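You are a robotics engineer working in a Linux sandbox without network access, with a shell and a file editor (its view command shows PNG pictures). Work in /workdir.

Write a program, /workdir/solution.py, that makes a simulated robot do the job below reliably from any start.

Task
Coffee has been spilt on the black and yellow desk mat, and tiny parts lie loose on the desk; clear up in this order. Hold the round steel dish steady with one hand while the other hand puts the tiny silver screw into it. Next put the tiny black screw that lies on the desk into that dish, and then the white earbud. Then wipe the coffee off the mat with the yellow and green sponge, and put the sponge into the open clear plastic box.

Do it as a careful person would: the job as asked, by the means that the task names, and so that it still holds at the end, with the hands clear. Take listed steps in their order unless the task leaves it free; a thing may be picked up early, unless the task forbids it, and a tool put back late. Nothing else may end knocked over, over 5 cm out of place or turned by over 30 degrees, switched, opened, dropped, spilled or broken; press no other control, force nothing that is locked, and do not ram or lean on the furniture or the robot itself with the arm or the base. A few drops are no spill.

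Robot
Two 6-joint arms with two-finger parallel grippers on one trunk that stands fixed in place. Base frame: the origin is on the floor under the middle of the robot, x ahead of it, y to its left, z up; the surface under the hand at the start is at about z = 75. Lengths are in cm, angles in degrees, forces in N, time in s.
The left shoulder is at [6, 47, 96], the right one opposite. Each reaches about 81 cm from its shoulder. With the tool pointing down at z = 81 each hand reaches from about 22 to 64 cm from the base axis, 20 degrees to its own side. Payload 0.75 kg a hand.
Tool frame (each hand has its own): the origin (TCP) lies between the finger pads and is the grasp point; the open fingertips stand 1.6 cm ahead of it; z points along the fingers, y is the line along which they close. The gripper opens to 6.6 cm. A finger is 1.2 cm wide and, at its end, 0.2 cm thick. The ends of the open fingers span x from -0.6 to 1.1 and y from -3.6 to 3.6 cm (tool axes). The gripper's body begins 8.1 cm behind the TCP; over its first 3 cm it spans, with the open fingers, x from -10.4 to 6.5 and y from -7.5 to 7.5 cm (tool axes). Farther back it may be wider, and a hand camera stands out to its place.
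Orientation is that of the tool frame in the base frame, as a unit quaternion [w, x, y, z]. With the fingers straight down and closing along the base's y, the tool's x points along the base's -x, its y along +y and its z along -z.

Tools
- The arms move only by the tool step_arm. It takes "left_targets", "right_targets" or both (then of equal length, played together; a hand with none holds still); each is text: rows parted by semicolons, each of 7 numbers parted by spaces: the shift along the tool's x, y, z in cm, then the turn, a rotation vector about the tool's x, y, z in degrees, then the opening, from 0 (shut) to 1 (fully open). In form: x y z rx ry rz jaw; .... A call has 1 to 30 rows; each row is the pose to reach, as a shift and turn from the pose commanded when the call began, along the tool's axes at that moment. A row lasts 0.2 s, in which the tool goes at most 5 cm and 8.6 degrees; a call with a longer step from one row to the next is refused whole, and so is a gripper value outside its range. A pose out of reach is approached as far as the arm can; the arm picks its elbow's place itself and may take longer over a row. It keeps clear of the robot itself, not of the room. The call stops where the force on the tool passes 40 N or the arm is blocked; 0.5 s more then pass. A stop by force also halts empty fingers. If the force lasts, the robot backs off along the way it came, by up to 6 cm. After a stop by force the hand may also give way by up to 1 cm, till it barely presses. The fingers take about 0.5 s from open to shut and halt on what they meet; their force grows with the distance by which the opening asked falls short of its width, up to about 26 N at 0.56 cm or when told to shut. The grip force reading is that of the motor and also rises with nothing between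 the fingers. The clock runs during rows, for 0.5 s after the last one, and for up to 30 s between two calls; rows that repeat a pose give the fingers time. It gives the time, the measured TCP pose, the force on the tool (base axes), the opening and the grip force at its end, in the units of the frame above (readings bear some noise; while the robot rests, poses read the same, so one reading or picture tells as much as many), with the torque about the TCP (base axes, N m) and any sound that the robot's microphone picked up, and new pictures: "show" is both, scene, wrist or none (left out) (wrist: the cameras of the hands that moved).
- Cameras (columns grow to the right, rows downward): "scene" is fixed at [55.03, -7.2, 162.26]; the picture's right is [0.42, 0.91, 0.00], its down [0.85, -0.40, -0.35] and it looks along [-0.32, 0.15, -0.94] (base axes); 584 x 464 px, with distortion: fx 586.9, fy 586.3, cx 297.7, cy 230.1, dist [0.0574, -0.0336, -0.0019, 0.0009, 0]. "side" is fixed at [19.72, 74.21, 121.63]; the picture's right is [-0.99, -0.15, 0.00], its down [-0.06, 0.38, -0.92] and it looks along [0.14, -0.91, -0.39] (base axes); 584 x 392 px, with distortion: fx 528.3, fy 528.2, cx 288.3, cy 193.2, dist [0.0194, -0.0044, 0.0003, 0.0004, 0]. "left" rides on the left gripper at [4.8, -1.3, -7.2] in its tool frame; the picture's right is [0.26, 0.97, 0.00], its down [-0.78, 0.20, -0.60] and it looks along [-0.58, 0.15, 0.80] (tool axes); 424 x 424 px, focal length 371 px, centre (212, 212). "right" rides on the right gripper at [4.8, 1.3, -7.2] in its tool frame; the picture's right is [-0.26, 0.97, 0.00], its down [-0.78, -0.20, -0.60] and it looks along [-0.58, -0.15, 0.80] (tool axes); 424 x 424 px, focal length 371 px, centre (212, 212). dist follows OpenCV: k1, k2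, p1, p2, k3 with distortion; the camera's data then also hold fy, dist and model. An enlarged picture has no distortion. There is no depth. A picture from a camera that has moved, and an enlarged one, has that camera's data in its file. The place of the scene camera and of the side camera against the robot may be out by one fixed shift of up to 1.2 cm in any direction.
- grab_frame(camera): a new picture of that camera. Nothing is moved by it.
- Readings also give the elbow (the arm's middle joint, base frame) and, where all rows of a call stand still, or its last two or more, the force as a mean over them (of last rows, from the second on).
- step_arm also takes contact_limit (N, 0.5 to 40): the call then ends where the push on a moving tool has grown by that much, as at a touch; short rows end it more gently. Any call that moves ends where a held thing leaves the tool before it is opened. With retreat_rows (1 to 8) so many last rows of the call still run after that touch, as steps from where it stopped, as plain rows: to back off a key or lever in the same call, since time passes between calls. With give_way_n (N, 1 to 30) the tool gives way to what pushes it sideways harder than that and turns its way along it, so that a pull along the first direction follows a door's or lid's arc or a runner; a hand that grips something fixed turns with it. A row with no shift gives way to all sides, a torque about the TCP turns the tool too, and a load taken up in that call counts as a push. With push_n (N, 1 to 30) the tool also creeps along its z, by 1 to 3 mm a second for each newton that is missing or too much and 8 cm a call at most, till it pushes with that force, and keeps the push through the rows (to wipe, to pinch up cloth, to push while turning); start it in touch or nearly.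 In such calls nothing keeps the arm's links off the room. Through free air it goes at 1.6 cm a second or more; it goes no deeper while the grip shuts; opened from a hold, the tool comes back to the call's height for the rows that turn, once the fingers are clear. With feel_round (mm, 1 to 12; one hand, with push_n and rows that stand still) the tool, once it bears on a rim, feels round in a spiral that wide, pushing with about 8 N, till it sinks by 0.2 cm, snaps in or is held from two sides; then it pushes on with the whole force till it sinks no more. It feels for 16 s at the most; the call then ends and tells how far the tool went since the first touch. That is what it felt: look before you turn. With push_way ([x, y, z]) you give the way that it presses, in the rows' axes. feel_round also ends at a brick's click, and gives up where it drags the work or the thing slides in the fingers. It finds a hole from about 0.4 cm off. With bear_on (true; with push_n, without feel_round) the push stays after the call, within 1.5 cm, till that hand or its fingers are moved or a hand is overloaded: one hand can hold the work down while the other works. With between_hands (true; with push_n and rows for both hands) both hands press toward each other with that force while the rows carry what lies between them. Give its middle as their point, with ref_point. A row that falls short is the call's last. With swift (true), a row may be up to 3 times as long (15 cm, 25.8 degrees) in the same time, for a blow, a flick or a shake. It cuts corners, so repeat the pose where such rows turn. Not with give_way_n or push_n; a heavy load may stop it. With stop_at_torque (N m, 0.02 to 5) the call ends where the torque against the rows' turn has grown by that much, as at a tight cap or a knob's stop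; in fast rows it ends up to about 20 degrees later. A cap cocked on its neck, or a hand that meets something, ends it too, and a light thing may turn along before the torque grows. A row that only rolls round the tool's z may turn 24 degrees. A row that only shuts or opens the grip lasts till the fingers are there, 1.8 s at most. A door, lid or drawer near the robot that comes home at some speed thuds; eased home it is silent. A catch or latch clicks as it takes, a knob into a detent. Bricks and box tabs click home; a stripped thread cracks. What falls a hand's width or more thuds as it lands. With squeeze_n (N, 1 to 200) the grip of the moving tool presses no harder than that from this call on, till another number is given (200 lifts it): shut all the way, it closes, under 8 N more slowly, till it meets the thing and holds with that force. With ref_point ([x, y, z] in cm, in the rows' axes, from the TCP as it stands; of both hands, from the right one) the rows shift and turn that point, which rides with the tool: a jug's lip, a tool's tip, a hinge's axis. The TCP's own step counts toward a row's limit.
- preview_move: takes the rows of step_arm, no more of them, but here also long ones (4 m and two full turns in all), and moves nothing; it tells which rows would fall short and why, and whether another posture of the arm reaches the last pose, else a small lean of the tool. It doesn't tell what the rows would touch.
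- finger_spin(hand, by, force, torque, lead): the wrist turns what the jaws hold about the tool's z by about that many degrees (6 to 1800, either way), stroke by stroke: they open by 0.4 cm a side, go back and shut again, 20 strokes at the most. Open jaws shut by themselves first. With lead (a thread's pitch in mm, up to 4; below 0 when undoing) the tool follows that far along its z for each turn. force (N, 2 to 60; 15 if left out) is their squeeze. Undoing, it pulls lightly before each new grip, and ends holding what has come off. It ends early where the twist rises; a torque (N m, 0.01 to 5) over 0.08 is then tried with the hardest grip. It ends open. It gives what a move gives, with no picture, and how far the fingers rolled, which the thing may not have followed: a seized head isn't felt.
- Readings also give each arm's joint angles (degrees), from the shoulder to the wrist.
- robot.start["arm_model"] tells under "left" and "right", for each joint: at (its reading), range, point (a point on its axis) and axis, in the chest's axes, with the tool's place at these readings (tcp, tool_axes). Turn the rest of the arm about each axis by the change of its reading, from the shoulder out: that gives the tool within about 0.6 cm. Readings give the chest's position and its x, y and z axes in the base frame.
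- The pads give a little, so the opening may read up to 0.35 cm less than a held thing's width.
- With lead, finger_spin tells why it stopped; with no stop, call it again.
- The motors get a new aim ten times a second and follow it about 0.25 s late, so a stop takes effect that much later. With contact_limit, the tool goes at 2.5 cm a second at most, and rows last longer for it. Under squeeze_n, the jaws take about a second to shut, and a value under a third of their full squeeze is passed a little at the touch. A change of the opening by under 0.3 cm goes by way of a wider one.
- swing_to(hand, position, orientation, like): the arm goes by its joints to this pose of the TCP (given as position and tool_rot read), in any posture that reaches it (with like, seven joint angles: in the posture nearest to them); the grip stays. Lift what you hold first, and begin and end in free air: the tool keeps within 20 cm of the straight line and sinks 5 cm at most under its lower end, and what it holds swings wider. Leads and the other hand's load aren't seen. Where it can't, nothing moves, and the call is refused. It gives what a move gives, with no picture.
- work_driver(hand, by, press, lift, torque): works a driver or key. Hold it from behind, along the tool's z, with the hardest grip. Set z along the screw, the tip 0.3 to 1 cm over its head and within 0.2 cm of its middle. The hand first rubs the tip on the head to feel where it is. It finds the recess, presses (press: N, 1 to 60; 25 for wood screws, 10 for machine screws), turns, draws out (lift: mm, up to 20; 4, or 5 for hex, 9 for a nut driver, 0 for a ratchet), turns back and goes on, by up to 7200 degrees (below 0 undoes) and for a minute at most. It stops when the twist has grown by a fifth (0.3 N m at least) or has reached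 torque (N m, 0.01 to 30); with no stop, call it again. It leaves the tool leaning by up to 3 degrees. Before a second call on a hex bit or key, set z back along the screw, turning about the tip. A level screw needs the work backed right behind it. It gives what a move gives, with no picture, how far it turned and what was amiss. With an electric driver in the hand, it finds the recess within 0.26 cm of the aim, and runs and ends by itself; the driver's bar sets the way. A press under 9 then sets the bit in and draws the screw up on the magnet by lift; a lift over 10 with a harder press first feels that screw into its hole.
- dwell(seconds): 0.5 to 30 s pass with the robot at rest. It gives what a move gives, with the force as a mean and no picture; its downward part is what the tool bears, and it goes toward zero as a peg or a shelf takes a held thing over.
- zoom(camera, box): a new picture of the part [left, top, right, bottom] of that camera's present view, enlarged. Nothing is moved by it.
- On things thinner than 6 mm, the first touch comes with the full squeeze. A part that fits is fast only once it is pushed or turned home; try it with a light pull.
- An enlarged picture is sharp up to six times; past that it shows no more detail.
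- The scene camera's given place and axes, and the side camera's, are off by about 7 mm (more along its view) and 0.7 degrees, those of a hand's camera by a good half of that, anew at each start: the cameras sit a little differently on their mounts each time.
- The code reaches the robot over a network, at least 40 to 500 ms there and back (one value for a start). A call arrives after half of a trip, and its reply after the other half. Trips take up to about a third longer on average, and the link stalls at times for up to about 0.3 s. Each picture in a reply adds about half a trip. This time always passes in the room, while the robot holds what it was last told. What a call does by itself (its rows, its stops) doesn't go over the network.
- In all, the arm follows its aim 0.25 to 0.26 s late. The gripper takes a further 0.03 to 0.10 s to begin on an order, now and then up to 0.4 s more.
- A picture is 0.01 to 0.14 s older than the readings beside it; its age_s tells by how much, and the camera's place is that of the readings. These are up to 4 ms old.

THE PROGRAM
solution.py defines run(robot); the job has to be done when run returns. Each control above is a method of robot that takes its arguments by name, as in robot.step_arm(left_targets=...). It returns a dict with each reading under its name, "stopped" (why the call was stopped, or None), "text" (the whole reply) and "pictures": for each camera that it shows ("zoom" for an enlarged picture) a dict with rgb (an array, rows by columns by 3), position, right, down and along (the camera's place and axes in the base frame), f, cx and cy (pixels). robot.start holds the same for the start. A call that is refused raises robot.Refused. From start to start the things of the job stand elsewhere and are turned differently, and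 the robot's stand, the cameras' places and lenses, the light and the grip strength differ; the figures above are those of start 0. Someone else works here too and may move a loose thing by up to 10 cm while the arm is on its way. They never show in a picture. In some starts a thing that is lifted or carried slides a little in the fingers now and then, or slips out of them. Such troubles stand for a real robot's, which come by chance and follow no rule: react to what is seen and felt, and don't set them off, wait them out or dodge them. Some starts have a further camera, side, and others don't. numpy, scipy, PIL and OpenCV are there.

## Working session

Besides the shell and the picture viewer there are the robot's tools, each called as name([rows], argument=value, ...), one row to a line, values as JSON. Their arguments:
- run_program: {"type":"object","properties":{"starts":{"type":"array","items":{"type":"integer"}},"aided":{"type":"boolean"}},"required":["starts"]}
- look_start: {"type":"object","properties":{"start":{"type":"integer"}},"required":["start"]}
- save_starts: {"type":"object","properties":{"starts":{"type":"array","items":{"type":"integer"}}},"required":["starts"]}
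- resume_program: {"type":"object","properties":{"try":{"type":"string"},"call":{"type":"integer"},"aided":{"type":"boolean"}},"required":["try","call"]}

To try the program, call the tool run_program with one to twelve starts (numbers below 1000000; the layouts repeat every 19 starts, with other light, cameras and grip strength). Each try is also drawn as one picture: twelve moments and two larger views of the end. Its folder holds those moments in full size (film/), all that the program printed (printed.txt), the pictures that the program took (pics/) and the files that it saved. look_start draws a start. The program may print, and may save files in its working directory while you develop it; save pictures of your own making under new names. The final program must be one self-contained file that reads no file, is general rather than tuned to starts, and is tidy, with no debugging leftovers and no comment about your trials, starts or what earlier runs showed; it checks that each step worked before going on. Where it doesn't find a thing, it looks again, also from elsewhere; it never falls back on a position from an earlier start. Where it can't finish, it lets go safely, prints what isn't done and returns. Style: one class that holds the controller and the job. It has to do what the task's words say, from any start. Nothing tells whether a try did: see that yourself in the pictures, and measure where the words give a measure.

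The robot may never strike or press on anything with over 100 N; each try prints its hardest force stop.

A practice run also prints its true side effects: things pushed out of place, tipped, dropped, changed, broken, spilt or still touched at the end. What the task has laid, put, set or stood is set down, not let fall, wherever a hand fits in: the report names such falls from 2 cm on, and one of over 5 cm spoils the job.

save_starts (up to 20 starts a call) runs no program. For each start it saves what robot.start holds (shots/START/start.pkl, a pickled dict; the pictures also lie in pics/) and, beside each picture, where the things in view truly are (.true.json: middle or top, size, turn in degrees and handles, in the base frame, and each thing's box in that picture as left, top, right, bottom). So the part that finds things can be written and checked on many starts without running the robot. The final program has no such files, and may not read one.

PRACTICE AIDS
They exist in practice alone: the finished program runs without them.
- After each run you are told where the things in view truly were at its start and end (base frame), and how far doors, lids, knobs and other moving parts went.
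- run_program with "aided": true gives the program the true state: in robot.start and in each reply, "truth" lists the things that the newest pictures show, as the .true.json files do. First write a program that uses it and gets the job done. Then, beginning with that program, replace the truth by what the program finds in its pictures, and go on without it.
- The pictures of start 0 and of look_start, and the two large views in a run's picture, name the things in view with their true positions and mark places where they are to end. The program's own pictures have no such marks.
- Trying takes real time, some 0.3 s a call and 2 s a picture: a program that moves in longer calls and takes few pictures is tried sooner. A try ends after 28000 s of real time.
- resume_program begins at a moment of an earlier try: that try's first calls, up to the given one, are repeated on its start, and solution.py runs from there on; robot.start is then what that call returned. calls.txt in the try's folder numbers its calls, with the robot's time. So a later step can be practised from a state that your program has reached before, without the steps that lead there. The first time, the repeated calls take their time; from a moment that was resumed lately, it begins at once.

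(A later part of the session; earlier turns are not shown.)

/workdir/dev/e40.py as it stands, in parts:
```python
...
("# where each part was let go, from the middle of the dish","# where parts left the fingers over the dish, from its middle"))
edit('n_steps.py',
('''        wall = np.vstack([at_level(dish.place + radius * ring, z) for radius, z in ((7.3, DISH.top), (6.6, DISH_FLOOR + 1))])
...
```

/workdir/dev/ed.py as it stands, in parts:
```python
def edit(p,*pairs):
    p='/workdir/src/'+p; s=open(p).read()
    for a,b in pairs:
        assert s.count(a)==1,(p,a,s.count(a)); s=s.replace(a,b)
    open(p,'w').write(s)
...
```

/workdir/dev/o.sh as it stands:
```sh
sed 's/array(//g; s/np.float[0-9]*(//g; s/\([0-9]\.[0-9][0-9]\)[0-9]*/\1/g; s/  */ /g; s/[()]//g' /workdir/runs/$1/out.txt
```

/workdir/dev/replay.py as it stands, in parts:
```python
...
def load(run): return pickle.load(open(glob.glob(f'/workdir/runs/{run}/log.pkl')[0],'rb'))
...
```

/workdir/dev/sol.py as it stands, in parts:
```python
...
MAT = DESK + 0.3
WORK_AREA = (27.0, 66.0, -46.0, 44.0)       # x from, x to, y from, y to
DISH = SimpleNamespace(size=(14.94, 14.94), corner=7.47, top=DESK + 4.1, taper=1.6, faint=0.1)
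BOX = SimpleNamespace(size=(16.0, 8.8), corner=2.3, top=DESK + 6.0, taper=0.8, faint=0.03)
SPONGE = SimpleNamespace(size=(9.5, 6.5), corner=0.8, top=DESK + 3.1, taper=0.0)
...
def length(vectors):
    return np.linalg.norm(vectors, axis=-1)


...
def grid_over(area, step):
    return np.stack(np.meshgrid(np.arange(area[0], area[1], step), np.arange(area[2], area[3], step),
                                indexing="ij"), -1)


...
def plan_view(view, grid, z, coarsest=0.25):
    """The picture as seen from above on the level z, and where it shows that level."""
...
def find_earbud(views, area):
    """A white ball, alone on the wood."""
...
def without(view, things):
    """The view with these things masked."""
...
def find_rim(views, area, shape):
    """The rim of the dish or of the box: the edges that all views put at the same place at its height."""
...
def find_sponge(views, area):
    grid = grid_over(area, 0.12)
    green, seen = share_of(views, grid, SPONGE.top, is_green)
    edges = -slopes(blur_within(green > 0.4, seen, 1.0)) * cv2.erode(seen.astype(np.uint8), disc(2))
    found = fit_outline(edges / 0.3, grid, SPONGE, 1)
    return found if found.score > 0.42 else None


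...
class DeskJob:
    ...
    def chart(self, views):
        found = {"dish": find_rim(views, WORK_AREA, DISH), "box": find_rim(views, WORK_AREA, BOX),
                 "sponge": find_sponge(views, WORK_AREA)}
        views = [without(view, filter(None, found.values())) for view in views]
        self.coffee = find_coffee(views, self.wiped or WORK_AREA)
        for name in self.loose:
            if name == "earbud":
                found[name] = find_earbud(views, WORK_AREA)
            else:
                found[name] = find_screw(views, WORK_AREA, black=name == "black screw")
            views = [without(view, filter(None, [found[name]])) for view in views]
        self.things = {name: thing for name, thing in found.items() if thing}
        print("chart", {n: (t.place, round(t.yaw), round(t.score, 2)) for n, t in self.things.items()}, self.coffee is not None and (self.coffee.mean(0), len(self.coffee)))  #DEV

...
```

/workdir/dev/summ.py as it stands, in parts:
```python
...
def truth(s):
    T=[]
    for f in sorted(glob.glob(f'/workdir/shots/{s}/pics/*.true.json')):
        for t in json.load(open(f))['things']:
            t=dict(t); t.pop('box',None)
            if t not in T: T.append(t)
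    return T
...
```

View /workdir/view/b.png

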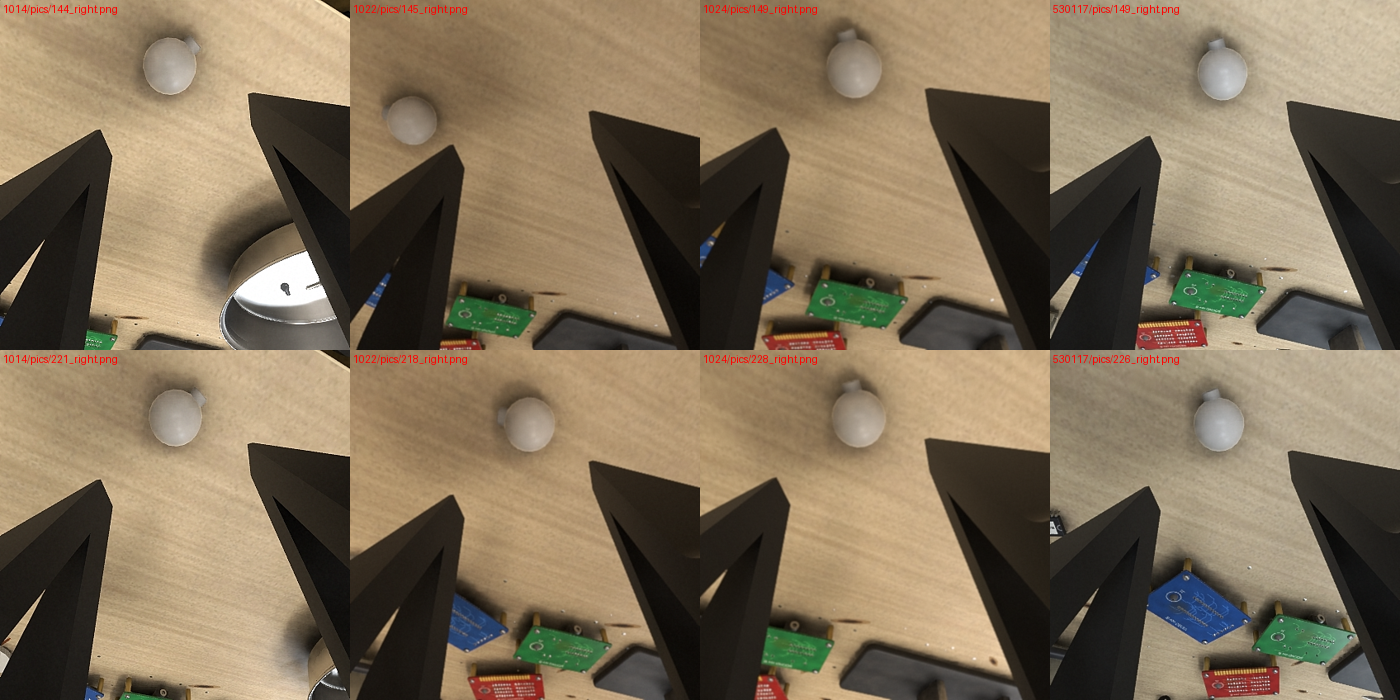

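View /workdir/view/a.png

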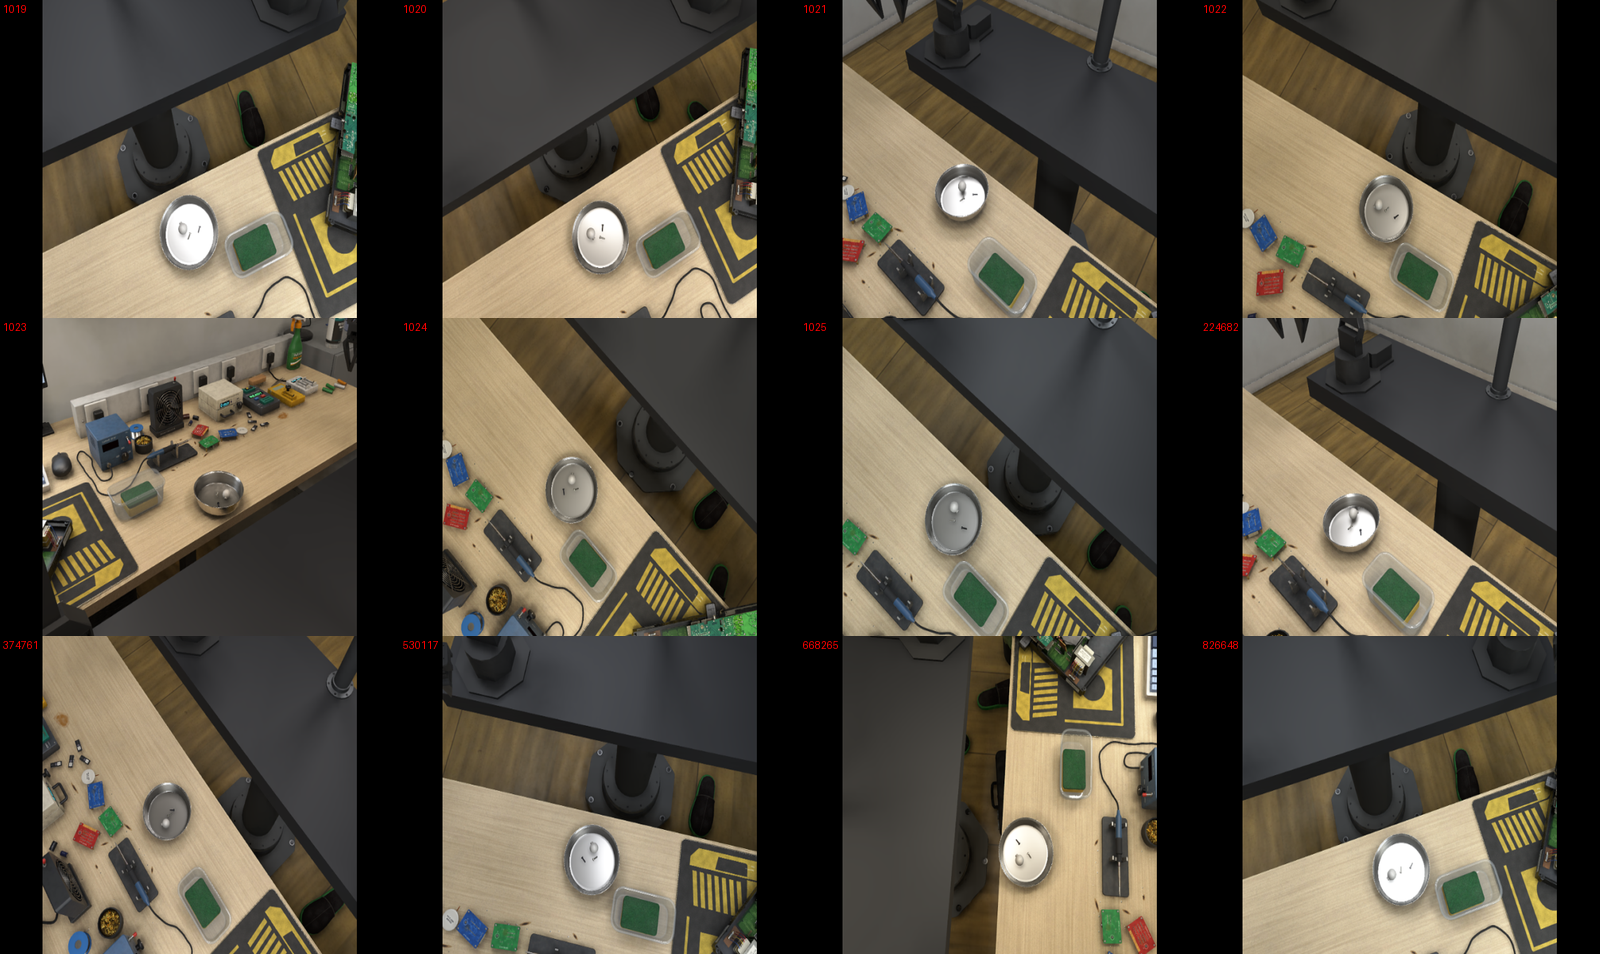

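```bash
cd /workdir/dev; sh o.sh 037_start72315 | grep -E "chart|Setback|FAULT|clutter|seen" | cut -c1-330 | head -20; for r in ../runs/034_* ../runs/037_*; do sh o.sh $(basename $r) | grep chart | grep -oE "'(silver|black) screw': \[[^]]*\], -?[0-9]+, [0-9.]+" | awk '{printf "%s%s ", substr($1,2,1), $NF}'; echo; done; ls; cat cache2.py
```

```text
[58] chart {'dish': [ 44.94, -12.22], 2, 0.73, 'box': [54.81, 10.81], 91, 0.55, 'sponge': [43.66, 15.63], 8, 0.87, 'earbud': [ 38.05, -24.98], 0, 5.1, 'black screw': [44.29, 8.37], 98, 7.83, 'silver screw': [41.65, -1.51], -64, 7.03} [42.79, 26.44], 1119
[70] seen [ 0.02, -0.13], 358, 1.05, -0.19
[79] FAULT silver screw 2 [ 43.41 -10.7 80.32] 0.0 [[42.8, -9.8, 76.7], 74, [44.4, 8.4, 75.3], 1]
[80] Setback: the silver screw is not in the fingers
[142] chart {'dish': [ 45.19, -12.15], 0, 0.75, 'box': [54.87, 10.84], 90, 0.54, 'sponge': [43.64, 15.64], 8, 0.89, 'earbud': [ 38.05, -24.96], 0, 5.22, 'black screw': [44.31, 8.35], 98, 5.88, 'silver screw': [ 33.73, -35.93], 6, 0.96} [42.8 , 26.43], 1134
[154] seen None
[154] Setback: the silver screw is not seen where it was
[215] chart {'dish': [ 44.87, -12.31], 1, 0.75, 'box': [54.84, 10.84], 91, 0.6, 'sponge': [43.66, 15.64], 8, 0.89, 'earbud': [ 38.05, -24.98], 0, 5.25, 'black screw': [44.31, 8.33], 100, 7.36} [42.79, 26.46], 1132
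[217] clutter 0.0 2.14
[227] seen [ 0.05, -0.05], 2, 1.16, -0.99
[238] FAULT black screw 2 [ 43.5 -10.75 79.71] 0.0 [[42.2, -9.4, 76.6], 160, [45.3, -11.7, 76.6], 133]
[239] Setback: the black screw is not in the fingers
[299] chart {'dish': [ 44.88, -12.31], 1, 0.75, 'box': [54.84, 10.81], 91, 0.54, 'sponge': [43.64, 15.64], 8, 0.89, 'earbud': [ 38.04, -24.97], 0, 5.25} [42.79, 26.44], 1115
[301] clutter 2.06 4.44
[311] seen [0.05, 0.11], 0, 0.88, 0.0
[321] FAULT earbud 2 [ 44.81 -12.34 79.48] 0.0 [[41.5, -14.0, 77.4], 170]
[322] Setback: the earbud is not in the fingers
[381] chart {'dish': [ 44.87, -12.3 ], 1, 0.75, 'box': [54.81, 10.84], 91, 0.52, 'sponge': [43.65, 15.64], 8, 0.89} [42.79, 26.44], 1115
[383] clutter 4.43 7.55
[389] seen [-0.07, -0.09], 0, 0.86, 0.0
b6.97 s3.68 
b6.42 b6.34 s5.79 
b8.3 s6.13 
b7.59 s5.79 
b5.11 s6.57 
b5.54 s3.36 
b6.51 s5.34 
b7.66 s5.42 
b8.05 s6.52 
b6.11 s4.21 
b4.12 s4.61 b4.34 b4.41 
b7.43 s7.47 b7.44 
b8.29 s5.99 b7.24 
b6.46 s6.41 b7.29 s4.95 
b7.83 s7.03 b5.88 s0.96 b7.36 
b4.88 s4.8 b4.32 s6.0 
base.py
build.py
cache.py
cache2.py
calls.py
d1.py
d10.py
d11.py
d12.py
d13.py
d14.py
d15.py
d2.py
d3.py
d4.py
d5.py
d6.py
d7.py
d8.py
d9.py
dv.py
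e1.py
e40.py
ed.py
g1.py
g2.py
geo.py
kin.py
l2.py
l3.py
lay.py
mats.py
mkres.py
mont.py
mv.py
o.sh
p1.py
p2.py
p3.py
p4.py
p5.py
p6.py
p7.py
pics.py
q1.py
q2.py
q3.py
q4.py
reg.py
reg0.pkl
reg12.pkl
reg5.pkl
reg7.pkl
replay.py
sl.py
sol.py
st.py
summ.py
t1.py
t2.py
t3.py
t4.py
t5.py
t6.py
t7.py
t8.py
t9.py
tail_desc.py
tail_fault.py
tail_job.py
tail_log.py
tail_state.py
tail_survey.py
tail_x1.py
tail_x10.py
tail_x2.py
tail_x3.py
tail_x4.py
tail_x5.py
tail_x6.py
tail_x7.py
tail_x8.py
tail_x9.py
from replay import *
import copy
for run in sys.argv[1:]:
    L=load(run); m=module(run); views=[]; J=[]
    hv=m.DeskJob.hand_view; sv=m.DeskJob.scene_view
    def note(s,v):
        v.call=s.robot.i; T={}
        for i in range(v.call+1):
            t=L[i][2].get('truth') or []; sc=[x for x in t if x['name']=='case screw']
            for x in t: T[x['name']]=x
            if len(sc)==2: T['silver screw'],T['black screw']=sc
        v.truth=T; v.things=copy.deepcopy(s.things); v.fn=[f.f_code.co_name for f in (sys._getframe(k) for k in (2,3,4))]; views.append(v); J.append(s); return v
    m.DeskJob.hand_view=lambda s,*k:note(s,hv(s,*k)); m.DeskJob.scene_view=lambda s,*k:note(s,sv(s,*k)); m.print=lambda *a:0
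    try: m.main(Fake(L,int(__import__('os').environ.get('N',470))))
    except End as e: print('end',e)
    j=J[0]; out=[j.placed(v) for v in views]
    pickle.dump(out,open(f'/workdir/cache/{run}.pkl','wb')); print(run,len(out))
```

```bash
cd /workdir/dev; ls ../cache/*.pkl | tail -22 | tr '\n' ' '; cat > c1.py <<'EOF'
import sys,glob,pickle,numpy as np,cv2
import sol as m
ims=[]
for f in sorted(glob.glob('/workdir/cache/03[4-7]_*.pkl'))[:6]:
    V=pickle.load(open(f,'rb')); V=[v for v in V if v.call<62 and ('tour' in v.fn or 'scene_tiles' in v.fn or 'survey' in v.fn)]
    g=m.grid_over((25,70,-65,50),0.25)
    n=sum(m.plan_view(v,g,76.1)[1].astype(int) for v in V)
    im=cv2.applyColorMap(np.clip(n*60,0,255).astype(np.uint8),cv2.COLORMAP_VIRIDIS)
    for y in (-56,-46): im[:,int((y+65)*4)]=255
    ims.append(im); print(f,len(V))
cv2.imwrite('/workdir/view/a.png',np.vstack([np.hstack(ims[i:i+2]) for i in range(0,len(ims)-1,2)]))
EOF
python3 c1.py
```

```text
../cache/034_start561600.pkl ../cache/034_start589940.pkl ../cache/034_start618807.pkl ../cache/034_start710657.pkl ../cache/034_start80469.pkl ../cache/034_start813240.pkl ../cache/034_start949441.pkl ../cache/19.pkl ../cache/20.pkl ../cache/21.pkl ../cache/22.pkl ../cache/23.pkl ../cache/24.pkl ../cache/25.pkl ../cache/26.pkl ../cache/27.pkl ../cache/28.pkl ../cache/state_012_start10_58.pkl ../cache/state_012_start2_140.pkl ../cache/state_025_start118_73.pkl ../cache/state_032_start13_70.pkl ../cache/state_034_start148723_149.pkl /workdir/cache/034_start148723.pkl 22
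/workdir/cache/034_start169203.pkl 22
/workdir/cache/034_start319522.pkl 22
/workdir/cache/034_start561600.pkl 22
/workdir/cache/034_start589940.pkl 22
/workdir/cache/034_start618807.pkl 23
```

View /workdir/view/a.png

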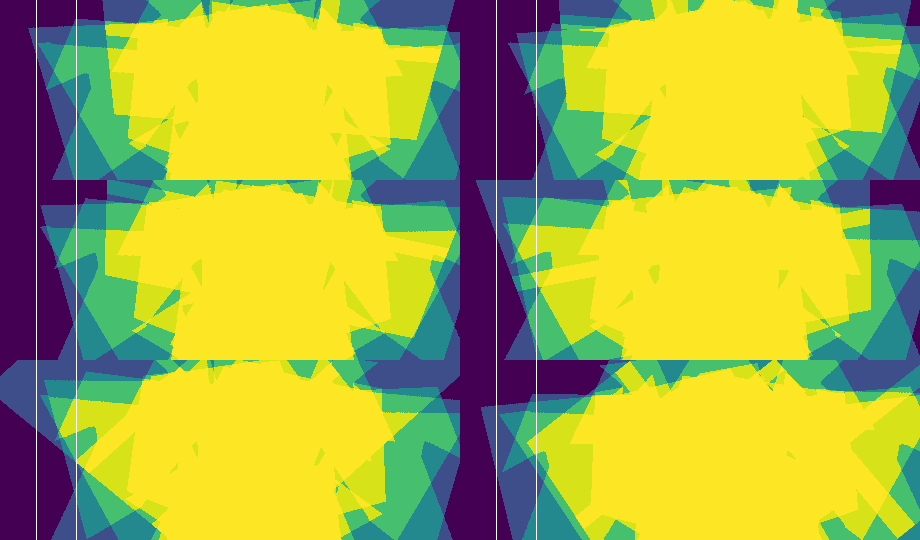

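```bash
cd /workdir/dev; cat > e41.py <<'EOF'
from ed import edit
edit('a_head.py',('''# x from, x to, y from, y to
''','''# x from, x to, y from, y to
ROLLING_AREA = (27.0, 66.0, -58.0, 44.0)    # with the bare desk beside it, where the earbud may get to
'''))
edit('n_steps.py',('find_earbud(views, WORK_AREA)','find_earbud(views, ROLLING_AREA)'))
EOF
python3 e41.py; python3 build.py; cat > c2.py <<'EOF'
import sys,glob,pickle,numpy as np
import sol as m
from multiprocessing import Pool
def go(f):
    V=pickle.load(open(f,'rb'))
    try: V=[v for v in V if v.call<62 and ('tour' in v.fn or 'scene_tiles' in v.fn or 'survey' in v.fn)]
    except Exception as e: return None
    if not V: return None
    found=[m.find_rim(V,m.WORK_AREA,m.DISH),m.find_rim(V,m.WORK_AREA,m.BOX),m.find_sponge(V,m.WORK_AREA)]
    V=[m.without(v,filter(None,found)) for v in V]
    e=m.find_earbud(V,m.ROLLING_AREA)
    o=m.find_earbud([m.without(v,[e]) for v in V],m.ROLLING_AREA)
    return f.split('/')[-1],round(float(m.length(e.place-V[-1].truth['earbud']['centre'][:2])),2),round(e.score,1),o and (o.place,o.score)
with Pool(4) as p:
    for r in p.map(go,sorted(glob.glob('/workdir/cache/0[23]*_start*.pkl'))):
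        if r: print(*r)
EOF
timeout 550 python3 c2.py
```

```text
020_start0.pkl 0.67 5.8 None
020_start10.pkl 0.11 3.9 None
020_start17.pkl 0.22 2.7 None
020_start7.pkl 0.22 3.6 None
025_start111.pkl 0.09 4.1 None
025_start118.pkl 0.42 2.4 None
025_start133.pkl 0.58 5.7 None
025_start139.pkl 0.58 3.8 None
025_start145.pkl 0.45 4.0 None
025_start159.pkl 0.13 3.9 None
025_start176.pkl 0.32 3.1 None
025_start178.pkl 0.16 3.7 None
031_start103.pkl 0.75 4.9 None
031_start104.pkl 0.2 3.8 None
031_start105.pkl 0.19 3.8 None
031_start106.pkl 0.93 3.9 None
031_start108.pkl 0.37 4.2 None
031_start109.pkl 1.0 3.5 None
031_start110.pkl 0.65 4.3 None
031_start117.pkl 0.34 5.6 None
031_start124.pkl 0.17 4.0 None
031_start145.pkl 0.56 3.3 None
034_start148723.pkl 0.19 3.9 None
034_start169203.pkl 0.79 5.0 None
034_start319522.pkl 0.34 3.3 None
034_start561600.pkl 0.26 2.5 None
034_start589940.pkl 0.13 2.7 None
034_start618807.pkl 0.74 3.7 None
034_start710657.pkl 0.53 5.7 None
034_start80469.pkl 0.16 2.8 None
034_start813240.pkl 0.61 4.2 None
034_start949441.pkl 1.08 3.9 None
```

```bash
cd /workdir; cp solution.py cache/final_041.py; diff cache/final_038.py solution.py; grep -c "DEV\|truth\|open(" solution.py; python3 -c "
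import numpy as np
r=np.random.default_rng(41); print([int(r.integers(100,52000)*19+k) for k in r.permutation(19)], r.integers(2000,999999,5).tolist())"
```

```text
22a23
> ROLLING_AREA = (27.0, 66.0, -58.0, 44.0)    # with the bare desk beside it, where the earbud may get to
974c975
<                 found[name] = find_earbud(views, WORK_AREA)
---
>                 found[name] = find_earbud(views, ROLLING_AREA)
0
[333081, 851028, 417894, 335036, 37473, 425232, 218711, 587822, 660954, 964018, 498747, 916874, 923327, 59569, 769232, 756283, 716561, 157257, 383217] [278986, 924196, 584472, 675351, 779837]
```

run_program(starts=[333081,851028,417894,335036,37473,425232,218711,587822,660954,964018])

```text
start 333081: the program ran to its end; ended at 376 s after 165 calls; force stops 0; side effects: none; picture: runs/041_start333081/film.png
truly, at the start (base frame, cm): steel parts dish middle [41.0, -4.0, 77.1], turned -90.0 degrees; case screw middle [37.3, 7.3, 75.3], turned -98.0 degrees; parts dish top [41.0, -4.0, 76.4], turned -90.0 degrees; case screw middle [40.5, 5.6, 75.3], turned -9.0 degrees; earbud middle [41.3, -19.5, 76.1], turned 106.0 degrees; sponge middle [36.5, 13.1, 76.6]; screw tub top [50.0, 11.0, 75.4], turned -90.0 degrees; parts box middle [50.0, 11.0, 78.0], turned -90.0 degrees; video adapter cover middle [34.3, 42.9, 77.6], turned -37.0 degrees; soldering iron middle [62.2, -7.8, 78.8], turned -90.0 degrees
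truly, at the end (base frame, cm): steel parts dish middle [41.0, -4.1, 77.1], turned -90.0 degrees; case screw middle [41.3, -4.5, 76.7], turned -38.0 degrees; parts dish top [41.0, -4.1, 76.4], turned -90.0 degrees; case screw middle [41.8, -1.9, 76.6], turned -22.0 degrees; earbud middle [39.1, -6.0, 77.5], turned 107.0 degrees; sponge middle [50.0, 10.6, 77.0]; screw tub top [50.0, 11.0, 75.4], turned -90.0 degrees; video adapter cover middle [34.3, 42.9, 77.6], turned -37.0 degrees; opened home computer middle [45.3, 51.0, 78.9], turned -37.0 degrees; desk mat middle [49.9, 65.0, 75.1], turned -90.0 degrees; memory chip middle [57.9, -48.9, 75.3], turned -102.0 degrees; memory chip middle [58.4, -43.8, 75.3], turned -66.0 degrees; solder wick middle [59.5, -38.5, 75.4], turned -115.0 degrees; memory chip middle [62.2, -46.2, 75.3], turned -128.0 degrees; circuit board middle [60.6, -32.2, 76.0], turned -114.0 degrees
truly, parts that move: right key slides from 0 (shut) to 4 (open) mm: -0 at the start, -0 to -0 on the way, -0 at the end; soldering station switch turns from 0 (shut) to 44 (open) degrees: -0 at the start, -0 to -0 on the way, -0 at the end; down key slides from 0 (shut) to 4 (open) mm: -0 at the start, -0 to -0 on the way, -0 at the end; left key slides from 0 (shut) to 4 (open) mm: -0 at the start, -0 to -0 on the way, -0 at the end; temperature dial turns from 0 (shut) to 270 (open) degrees: 0 at the start, 0 to 0 on the way, 0 at the end; computer select key slides from 0 (shut) to 4 (open) mm: -0 at the start, -0 to -0 on the way, -0 at the end
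The desk is cleared.

start 851028: the program ran to its end; ended at 501 s after 230 calls; force stops 0; side effects: none; picture: runs/041_start851028/film.png
truly, at the start (base frame, cm): steel parts dish middle [41.0, -4.0, 77.1], turned -90.0 degrees; case screw middle [33.2, 5.5, 75.3], turned -43.0 degrees; parts dish top [41.0, -4.0, 76.4], turned -90.0 degrees; case screw middle [43.1, 7.8, 75.3], turned 28.0 degrees; earbud middle [33.2, -16.2, 76.1], turned 139.0 degrees; sponge middle [34.8, 13.7, 76.6]; screw tub top [50.0, 11.0, 75.4], turned -90.0 degrees; parts box middle [50.0, 11.0, 78.0], turned -90.0 degrees; video adapter cover middle [34.3, 42.9, 77.6], turned -37.0 degrees; soldering iron middle [62.2, -7.8, 78.8], turned -90.0 degrees; opened home computer middle [45.3, 51.0, 78.9], turned -37.0 degrees
truly, at the end (base frame, cm): steel parts dish middle [40.9, -4.0, 77.1], turned -88.0 degrees; case screw middle [41.5, -4.7, 76.7], turned -37.0 degrees; parts dish top [40.9, -4.0, 76.4], turned -88.0 degrees; case screw middle [40.3, -0.9, 76.7], turned 101.0 degrees; earbud middle [40.6, -7.4, 77.5], turned 107.0 degrees; sponge middle [50.0, 10.6, 77.0]; screw tub top [50.0, 11.0, 75.4], turned -90.0 degrees; video adapter cover middle [34.3, 42.9, 77.6], turned -37.0 degrees; opened home computer middle [45.3, 51.0, 78.9], turned -37.0 degrees; desk mat middle [49.9, 65.0, 75.1], turned -90.0 degrees; memory chip middle [57.9, -48.9, 75.3], turned -102.0 degrees; memory chip middle [58.4, -43.8, 75.3], turned -66.0 degrees; solder wick middle [59.4, -38.6, 75.4], turned -115.0 degrees; memory chip middle [62.2, -46.2, 75.3], turned -128.0 degrees
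truly, parts that move: soldering station switch turns from 0 (shut) to 44 (open) degrees: -0 at the start, -0 to -0 on the way, -0 at the end; right key slides from 0 (shut) to 4 (open) mm: -0 at the start, -0 to -0 on the way, -0 at the end; down key slides from 0 (shut) to 4 (open) mm: -0 at the start, -0 to -0 on the way, -0 at the end; temperature dial turns from 0 (shut) to 270 (open) degrees: 0 at the start, 0 to 0 on the way, 0 at the end; left key slides from 0 (shut) to 4 (open) mm: -0 at the start, -0 to -0 on the way, -0 at the end
Setback: the earbud is not seen where it was
The desk is cleared.

start 417894: the program ran to its end; ended at 380 s after 165 calls; force stops 0; side effects: none; picture: runs/041_start417894/film.png
truly, at the start (base frame, cm): steel parts dish middle [41.0, -4.0, 77.1], turned -90.0 degrees; case screw middle [31.4, 3.6, 75.3], turned -51.0 degrees; parts dish top [41.0, -4.0, 76.4], turned -90.0 degrees; case screw middle [43.3, 5.8, 75.3], turned -31.0 degrees; earbud middle [39.6, -19.0, 76.1], turned 117.0 degrees; sponge middle [35.0, 13.1, 76.6]; screw tub top [50.0, 11.0, 75.4], turned -90.0 degrees; parts box middle [50.0, 11.0, 78.0], turned -90.0 degrees; video adapter cover middle [34.3, 42.9, 77.6], turned -37.0 degrees
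truly, at the end (base frame, cm): steel parts dish middle [41.0, -4.0, 77.1], turned -91.0 degrees; case screw middle [41.4, -4.5, 76.7], turned -51.0 degrees; parts dish top [41.0, -4.0, 76.4], turned -91.0 degrees; case screw middle [41.1, -1.4, 76.7], turned -63.0 degrees; earbud middle [39.0, -6.1, 77.5], turned 116.0 degrees; sponge middle [50.0, 10.6, 77.0]; screw tub top [50.0, 11.0, 75.4], turned -90.0 degrees; video adapter cover middle [34.3, 42.9, 77.6], turned -37.0 degrees; opened home computer middle [45.3, 51.0, 78.9], turned -37.0 degrees; desk mat middle [49.9, 65.0, 75.1], turned -90.0 degrees; memory chip middle [57.9, -48.9, 75.3], turned -102.0 degrees; memory chip middle [58.4, -43.8, 75.3], turned -66.0 degrees; solder wick middle [59.4, -38.6, 75.4], turned -115.0 degrees; memory chip middle [62.2, -46.2, 75.3], turned -128.0 degrees
truly, parts that move: right key slides from 0 (shut) to 4 (open) mm: -0 at the start, -0 to -0 on the way, -0 at the end; soldering station switch turns from 0 (shut) to 44 (open) degrees: -0 at the start, -0 to -0 on the way, -0 at the end; down key slides from 0 (shut) to 4 (open) mm: -0 at the start, -0 to -0 on the way, -0 at the end; temperature dial turns from 0 (shut) to 270 (open) degrees: 0 at the start, 0 to 0 on the way, 0 at the end; left key slides from 0 (shut) to 4 (open) mm: -0 at the start, -0 to -0 on the way, -0 at the end; second ctrl key slides from 0 (shut) to 4 (open) mm: -0 at the start, -0 to -0 on the way, -0 at the end
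The desk is cleared.

start 335036: the program ran to its end; ended at 389 s after 165 calls; force stops 0; side effects: none; picture: runs/041_start335036/film.png
truly, at the start (base frame, cm): steel parts dish middle [41.0, -4.0, 77.1], turned -90.0 degrees; case screw middle [38.5, 6.8, 75.3], turned 74.0 degrees; parts dish top [41.0, -4.0, 76.4], turned -90.0 degrees; case screw middle [42.1, 5.8, 75.3], turned -83.0 degrees; earbud middle [51.5, -14.3, 76.1], turned 85.0 degrees; sponge middle [34.0, 15.2, 76.6]; screw tub top [49.5, 12.2, 75.4], turned 0.0 degrees; parts box middle [49.5, 12.2, 78.0], turned 0.0 degrees; video adapter cover middle [34.3, 42.9, 77.6], turned -37.0 degrees; opened home computer middle [45.3, 51.0, 78.9], turned -37.0 degrees; soldering station switch middle [68.7, 4.6, 82.0], turned to -0.0 degrees (shut 0.0, open 44.0); soldering iron middle [62.2, -7.8, 78.8], turned -90.0 degrees
truly, at the end (base frame, cm): steel parts dish middle [41.0, -3.9, 77.1], turned -91.0 degrees; case screw middle [40.7, -3.7, 76.7], turned 142.0 degrees; parts dish top [41.0, -3.9, 76.4], turned -91.0 degrees; case screw middle [38.4, -3.7, 76.7], turned -46.0 degrees; earbud middle [39.2, -6.0, 77.5], turned 85.0 degrees; sponge middle [50.0, 12.3, 77.0]; screw tub top [49.5, 12.3, 75.4], turned -1.0 degrees; video adapter cover middle [34.3, 42.9, 77.6], turned -37.0 degrees; opened home computer middle [45.3, 51.0, 78.9], turned -37.0 degrees; desk mat middle [49.9, 65.0, 75.1], turned -90.0 degrees; memory chip middle [57.9, -48.9, 75.3], turned -102.0 degrees; memory chip middle [58.4, -43.8, 75.3], turned -66.0 degrees; solder wick middle [59.4, -38.6, 75.4], turned -115.0 degrees; memory chip middle [62.2, -46.2, 75.3], turned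 -128.0 degrees; circuit board middle [60.6, -32.2, 76.0], turned -114.0 degrees
truly, parts that move: soldering station switch turns from 0 (shut) to 44 (open) degrees: -0 at the start, -0 to -0 on the way, -0 at the end; right key slides from 0 (shut) to 4 (open) mm: -0 at the start, -0 to -0 on the way, -0 at the end; temperature dial turns from 0 (shut) to 270 (open) degrees: 0 at the start, 0 to 0 on the way, 0 at the end; down key slides from 0 (shut) to 4 (open) mm: -0 at the start, -0 to -0 on the way, -0 at the end; left key slides from 0 (shut) to 4 (open) mm: -0 at the start, -0 to -0 on the way, -0 at the end; fume fan switch turns from 0 (shut) to 44 (open) degrees: -0 at the start, -0 to -0 on the way, -0 at the end
The desk is cleared.

start 37473: the program ran to its end; ended at 502 s after 166 calls; force stops 0; side effects: none; picture: runs/041_start37473/film.png
truly, at the start (base frame, cm): steel parts dish middle [45.6, -8.4, 77.1], turned -106.0 degrees; case screw middle [36.7, 10.9, 75.3], turned -149.0 degrees; parts dish top [45.6, -8.4, 76.4], turned -106.0 degrees; case screw middle [43.2, 11.6, 75.3], turned 24.0 degrees; earbud middle [32.1, -13.3, 76.1], turned 22.0 degrees; sponge middle [38.9, 19.6, 76.6]; screw tub top [50.0, 16.0, 75.4], turned -90.0 degrees; circuit board middle [60.6, -18.2, 76.0], turned -86.0 degrees; parts box middle [50.0, 16.0, 78.0], turned -90.0 degrees; soldering iron middle [62.2, -2.8, 78.8], turned -90.0 degrees; iron stand middle [62.2, -3.3, 77.3], turned -90.0 degrees; circuit board middle [60.6, -27.2, 76.0], turned -114.0 degrees; video adapter cover middle [34.3, 47.9, 77.6], turned -37.0 degrees
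truly, at the end (base frame, cm): steel parts dish middle [45.3, -8.5, 77.1], turned -103.0 degrees; case screw middle [44.9, -8.2, 76.7], turned 170.0 degrees; parts dish top [45.3, -8.5, 76.4], turned -103.0 degrees; case screw middle [43.4, -8.5, 76.7], turned -38.0 degrees; earbud middle [47.4, -6.5, 77.5], turned 23.0 degrees; sponge middle [49.9, 15.6, 77.0]; screw tub top [50.0, 16.0, 75.4], turned -90.0 degrees; video adapter cover middle [34.3, 47.9, 77.6], turned -37.0 degrees; opened home computer middle [45.3, 56.0, 78.9], turned -37.0 degrees; memory chip middle [57.9, -43.9, 75.3], turned -102.0 degrees; memory chip middle [58.4, -38.8, 75.3], turned -66.0 degrees; desk mat middle [49.9, 70.0, 75.1], turned -90.0 degrees; memory chip middle [62.2, -41.2, 75.3], turned -128.0 degrees; solder wick middle [59.4, -33.6, 75.4], turned -115.0 degrees; copy socket lever middle [66.7, -55.4, 80.4], turned to 0.0 degrees (shut 0.0, open 80.0)
truly, parts that move: soldering station switch turns from 0 (shut) to 44 (open) degrees: -0 at the start, -0 to -0 on the way, -0 at the end; temperature dial turns from 0 (shut) to 270 (open) degrees: 0 at the start, 0 to 0 on the way, 0 at the end; right key slides from 0 (shut) to 4 (open) mm: -0 at the start, -0 to -0 on the way, -0 at the end; copy socket lever turns from 0 (shut) to 80 (open) degrees: 0 at the start, 0 to 0 on the way, 0 at the end
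The desk is cleared.

start 425232: the program ran to its end; ended at 373 s after 167 calls; force stops 0; side effects: none; picture: runs/041_start425232/film.png
truly, at the start (base frame, cm): steel parts dish middle [46.0, 1.0, 77.1], turned -90.0 degrees; case screw middle [35.8, 7.3, 75.3], turned -40.0 degrees; parts dish top [46.0, 1.0, 76.4], turned -90.0 degrees; case screw middle [35.7, 4.8, 75.3], turned -11.0 degrees; earbud middle [37.5, -11.5, 76.1], turned -120.0 degrees; sponge middle [43.4, 19.4, 76.6]; screw tub top [55.0, 16.0, 75.4], turned -90.0 degrees; parts box middle [55.0, 16.0, 78.0], turned -90.0 degrees; soldering iron middle [67.2, -2.8, 78.8], turned -90.0 degrees; iron stand middle [67.2, -3.3, 77.3], turned -90.0 degrees; circuit board middle [65.6, -18.2, 76.0], turned -86.0 degrees; circuit board middle [65.6, -27.2, 76.0], turned -114.0 degrees
truly, at the end (base frame, cm): steel parts dish middle [46.0, 1.0, 77.1], turned -90.0 degrees; case screw middle [46.6, 0.6, 76.7], turned -27.0 degrees; parts dish top [46.0, 1.0, 76.4], turned -90.0 degrees; case screw middle [44.0, 0.9, 76.7], turned -41.0 degrees; earbud middle [46.0, -1.3, 77.5], turned -90.0 degrees; sponge middle [55.0, 15.7, 77.0]; screw tub top [55.0, 16.0, 75.4], turned -90.0 degrees; video adapter cover middle [39.3, 47.9, 77.6], turned -37.0 degrees; opened home computer middle [50.3, 56.0, 78.9], turned -37.0 degrees; memory chip middle [62.9, -43.9, 75.3], turned -102.0 degrees; desk mat middle [54.9, 70.0, 75.1], turned -90.0 degrees; memory chip middle [63.4, -38.8, 75.3], turned -66.0 degrees
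truly, parts that move: soldering station switch turns from 0 (shut) to 44 (open) degrees: -0 at the start, -0 to -0 on the way, -0 at the end; temperature dial turns from 0 (shut) to 270 (open) degrees: 0 at the start, 0 to 0 on the way, 0 at the end; right key slides from 0 (shut) to 4 (open) mm: -0 at the start, -0 to -0 on the way, -0 at the end
The desk is cleared.

start 218711: the program ran to its end; ended at 407 s after 166 calls; force stops 0; side effects: none; picture: runs/041_start218711/film.png
truly, at the start (base frame, cm): steel parts dish middle [41.0, -4.0, 77.1], turned -90.0 degrees; case screw middle [31.7, 4.6, 75.3], turned -114.0 degrees; parts dish top [41.0, -4.0, 76.4], turned -90.0 degrees; case screw middle [38.4, 5.7, 75.3], turned -122.0 degrees; earbud middle [37.6, -14.8, 76.1], turned 36.0 degrees; sponge middle [39.2, 13.9, 76.6]; screw tub top [50.0, 11.0, 75.4], turned -90.0 degrees; parts box middle [50.0, 11.0, 78.0], turned -90.0 degrees; soldering iron middle [62.2, -7.8, 78.8], turned -90.0 degrees; iron stand middle [62.2, -8.2, 77.3], turned -90.0 degrees; circuit board middle [60.6, -23.2, 76.0], turned -86.0 degrees; video adapter cover middle [34.3, 42.9, 77.6], turned -37.0 degrees; soldering station switch middle [68.7, 4.6, 82.0], turned to -0.0 degrees (shut 0.0, open 44.0); circuit board middle [60.6, -32.2, 76.0], turned -114.0 degrees; circuit board middle [68.4, -24.6, 76.0], turned -59.0 degrees; temperature dial middle [68.8, 6.6, 78.1], turned to 0.0 degrees (shut 0.0, open 270.0)
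truly, at the end (base frame, cm): steel parts dish middle [41.0, -4.0, 77.1], turned -90.0 degrees; case screw middle [41.4, -4.2, 76.7], turned -47.0 degrees; parts dish top [41.0, -4.0, 76.4], turned -90.0 degrees; case screw middle [38.9, -2.0, 76.7], turned 153.0 degrees; earbud middle [39.2, -5.7, 77.5], turned 37.0 degrees; sponge middle [49.9, 10.2, 77.0]; screw tub top [50.0, 10.7, 75.4], turned -92.0 degrees; video adapter cover middle [34.3, 42.9, 77.6], turned -37.0 degrees; opened home computer middle [45.3, 51.0, 78.9], turned -37.0 degrees; desk mat middle [49.9, 65.0, 75.1], turned -90.0 degrees; memory chip middle [57.9, -48.9, 75.3], turned -102.0 degrees; memory chip middle [58.4, -43.8, 75.3], turned -66.0 degrees; solder wick middle [59.5, -38.5, 75.4], turned -115.0 degrees; memory chip middle [62.2, -46.2, 75.3], turned -128.0 degrees; circuit board middle [60.6, -32.2, 76.0], turned -114.0 degrees
truly, parts that move: soldering station switch turns from 0 (shut) to 44 (open) degrees: -0 at the start, -0 to -0 on the way, -0 at the end; temperature dial turns from 0 (shut) to 270 (open) degrees: 0 at the start, 0 to 0 on the way, 0 at the end; right key slides from 0 (shut) to 4 (open) mm: -0 at the start, -0 to -0 on the way, -0 at the end; down key slides from 0 (shut) to 4 (open) mm: -0 at the start, -0 to -0 on the way, -0 at the end; left key slides from 0 (shut) to 4 (open) mm: -0 at the start, -0 to -0 on the way, -0 at the end
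The desk is cleared.

start 587822: the program ran to its end; ended at 373 s after 164 calls; force stops 0; side effects: none; picture: runs/041_start587822/film.png
truly, at the start (base frame, cm): steel parts dish middle [35.8, -5.2, 77.1], turned -88.0 degrees; case screw middle [32.3, 5.0, 75.3], turned -10.0 degrees; parts dish top [35.8, -5.2, 76.4], turned -88.0 degrees; case screw middle [45.9, 0.1, 75.3], turned -25.0 degrees; earbud middle [48.0, -6.5, 76.1], turned -28.0 degrees; sponge middle [37.9, 14.1, 76.6]; screw tub top [50.0, 11.0, 75.4], turned -90.0 degrees; parts box middle [50.0, 11.0, 78.0], turned -90.0 degrees; soldering iron middle [62.2, -7.8, 78.8], turned -90.0 degrees; iron stand middle [62.2, -8.3, 77.3], turned -90.0 degrees; video adapter cover middle [34.3, 42.9, 77.6], turned -37.0 degrees; circuit board middle [60.6, -23.2, 76.0], turned -86.0 degrees; soldering station switch middle [68.7, 4.6, 82.0], turned to -0.0 degrees (shut 0.0, open 44.0); circuit board middle [60.6, -32.2, 76.0], turned -114.0 degrees; opened home computer middle [45.3, 51.0, 78.9], turned -37.0 degrees
truly, at the end (base frame, cm): steel parts dish middle [35.3, -5.3, 77.1], turned -83.0 degrees; case screw middle [36.1, -5.5, 76.7], turned -33.0 degrees; parts dish top [35.3, -5.3, 76.4], turned -83.0 degrees; case screw middle [38.2, -6.8, 76.6], turned 23.0 degrees; earbud middle [33.3, -7.5, 77.5], turned -29.0 degrees; sponge middle [50.1, 10.3, 77.0]; screw tub top [50.0, 11.0, 75.4], turned -90.0 degrees; video adapter cover middle [34.3, 42.9, 77.6], turned -37.0 degrees; opened home computer middle [45.3, 51.0, 78.9], turned -37.0 degrees; desk mat middle [49.9, 65.0, 75.1], turned -90.0 degrees; memory chip middle [57.9, -48.9, 75.3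], turned -102.0 degrees; memory chip middle [58.4, -43.8, 75.3], turned -66.0 degrees; solder wick middle [59.4, -38.6, 75.4], turned -115.0 degrees; memory chip middle [62.2, -46.2, 75.3], turned -128.0 degrees
truly, parts that move: soldering station switch turns from 0 (shut) to 44 (open) degrees: -0 at the start, -0 to -0 on the way, -0 at the end; right key slides from 0 (shut) to 4 (open) mm: -0 at the start, -0 to -0 on the way, -0 at the end; down key slides from 0 (shut) to 4 (open) mm: -0 at the start, -0 to -0 on the way, -0 at the end; temperature dial turns from 0 (shut) to 270 (open) degrees: 0 at the start, 0 to 0 on the way, 0 at the end; left key slides from 0 (shut) to 4 (open) mm: -0 at the start, -0 to -0 on the way, -0 at the end
The desk is cleared.

start 660954: the program ran to its end; ended at 932 s after 474 calls; force stops 0; side effects: sponge was laid on the spill, not wiped over it; picture: runs/041_start660954/film.png
truly, at the start (base frame, cm): steel parts dish middle [45.0, -12.1, 77.1], turned -92.0 degrees; case screw middle [41.7, -1.4, 75.3], turned 115.0 degrees; parts dish top [45.0, -12.1, 76.4], turned -92.0 degrees; case screw middle [44.4, 8.4, 75.3], turned -78.0 degrees; earbud middle [38.0, -25.0, 76.1], turned -45.0 degrees; sponge middle [43.8, 15.7, 76.6]; screw tub top [55.0, 11.0, 75.4], turned -90.0 degrees; parts box middle [55.0, 11.0, 78.0], turned -90.0 degrees; video adapter cover middle [39.3, 42.9, 77.6], turned -37.0 degrees
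truly, at the end (base frame, cm): steel parts dish middle [50.6, -14.5, 77.1], turned -93.0 degrees; case screw middle [41.7, -1.4, 75.3], turned 115.0 degrees; parts dish top [50.6, -14.5, 76.4], turned -93.0 degrees; case screw middle [44.4, 8.4, 75.3], turned -78.0 degrees; earbud middle [38.0, -25.0, 76.1], turned -45.0 degrees; sponge middle [43.8, 15.7, 76.6]; screw tub top [55.0, 11.0, 75.4], turned -90.0 degrees; video adapter cover middle [39.3, 42.9, 77.6], turned -37.0 degrees; opened home computer middle [50.3, 51.0, 78.9], turned -37.0 degrees; desk mat middle [54.9, 65.0, 75.1], turned -90.0 degrees; memory chip middle [62.9, -48.9, 75.3], turned -102.0 degrees
truly, parts that move: soldering station switch turns from 0 (shut) to 44 (open) degrees: -0 at the start, -0 to -0 on the way, -0 at the end; temperature dial turns from 0 (shut) to 270 (open) degrees: 0 at the start, 0 to 0 on the way, 0 at the end; right key slides from 0 (shut) to 4 (open) mm: -0 at the start, -0 to -0 on the way, -0 at the end; down key slides from 0 (shut) to 4 (open) mm: -0 at the start, -0 to -0 on the way, -0 at the end; left key slides from 0 (shut) to 4 (open) mm: -0 at the start, -0 to -0 on the way, -0 at the end; end key slides from 0 (shut) to 4 (open) mm: -0 at the start, -0 to -0 on the way, -0 at the end
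Setback: neither hand can bring the silver screw to the dish
Setback: neither hand can bring the silver screw to the dish
Setback: neither hand can bring the silver screw to the dish
Setback: neither hand can bring the silver screw to the dish
Setback: neither hand can bring the silver screw to the dish
Setback: neither hand can bring the silver screw to the dish
Setback: neither hand can bring the silver screw to the dish
Setback: neither hand can bring the silver screw to the dish
Not done: put the silver screw into the steadied dish; put the black screw into the dish; put the earbud into the dish; wipe up the coffee and put the sponge into the box

start 964018: the program ran to its end; ended at 396 s after 168 calls; force stops 0; side effects: none; picture: runs/041_start964018/film.png
truly, at the start (base frame, cm): steel parts dish middle [46.0, 1.0, 77.1], turned -90.0 degrees; case screw middle [41.7, 11.7, 75.3], turned -173.0 degrees; parts dish top [46.0, 1.0, 76.4], turned -90.0 degrees; case screw middle [44.6, 11.1, 75.3], turned 164.0 degrees; earbud middle [45.6, -24.4, 76.1], turned -28.0 degrees; sponge middle [41.9, 18.4, 76.6]; screw tub top [55.0, 16.0, 75.4], turned -90.0 degrees; parts box middle [55.0, 16.0, 78.0], turned -90.0 degrees; soldering iron middle [67.2, -2.8, 78.8], turned -90.0 degrees; circuit board middle [65.6, -18.2, 76.0], turned -86.0 degrees; iron stand middle [67.2, -3.3, 77.3], turned -90.0 degrees; video adapter cover middle [39.3, 47.9, 77.6], turned -37.0 degrees; circuit board middle [65.6, -27.2, 76.0], turned -114.0 degrees
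truly, at the end (base frame, cm): steel parts dish middle [45.9, 1.1, 77.1], turned -90.0 degrees; case screw middle [45.7, 1.0, 76.7], turned 152.0 degrees; parts dish top [45.9, 1.1, 76.4], turned -90.0 degrees; case screw middle [46.2, 3.7, 76.7], turned 139.0 degrees; earbud middle [46.0, -1.3, 77.5], turned 0.0 degrees; sponge middle [54.9, 15.2, 77.0]; screw tub top [55.0, 16.0, 75.4], turned -90.0 degrees; video adapter cover middle [39.3, 47.9, 77.6], turned -37.0 degrees; opened home computer middle [50.3, 56.0, 78.9], turned -37.0 degrees; memory chip middle [62.9, -43.9, 75.3], turned -102.0 degrees; desk mat middle [54.9, 70.0, 75.1], turned -90.0 degrees
truly, parts that move: soldering station switch turns from 0 (shut) to 44 (open) degrees: -0 at the start, -0 to -0 on the way, -0 at the end; temperature dial turns from 0 (shut) to 270 (open) degrees: 0 at the start, 0 to 0 on the way, 0 at the end; right key slides from 0 (shut) to 4 (open) mm: -0 at the start, -0 to -0 on the way, -0 at the end
The desk is cleared.
```

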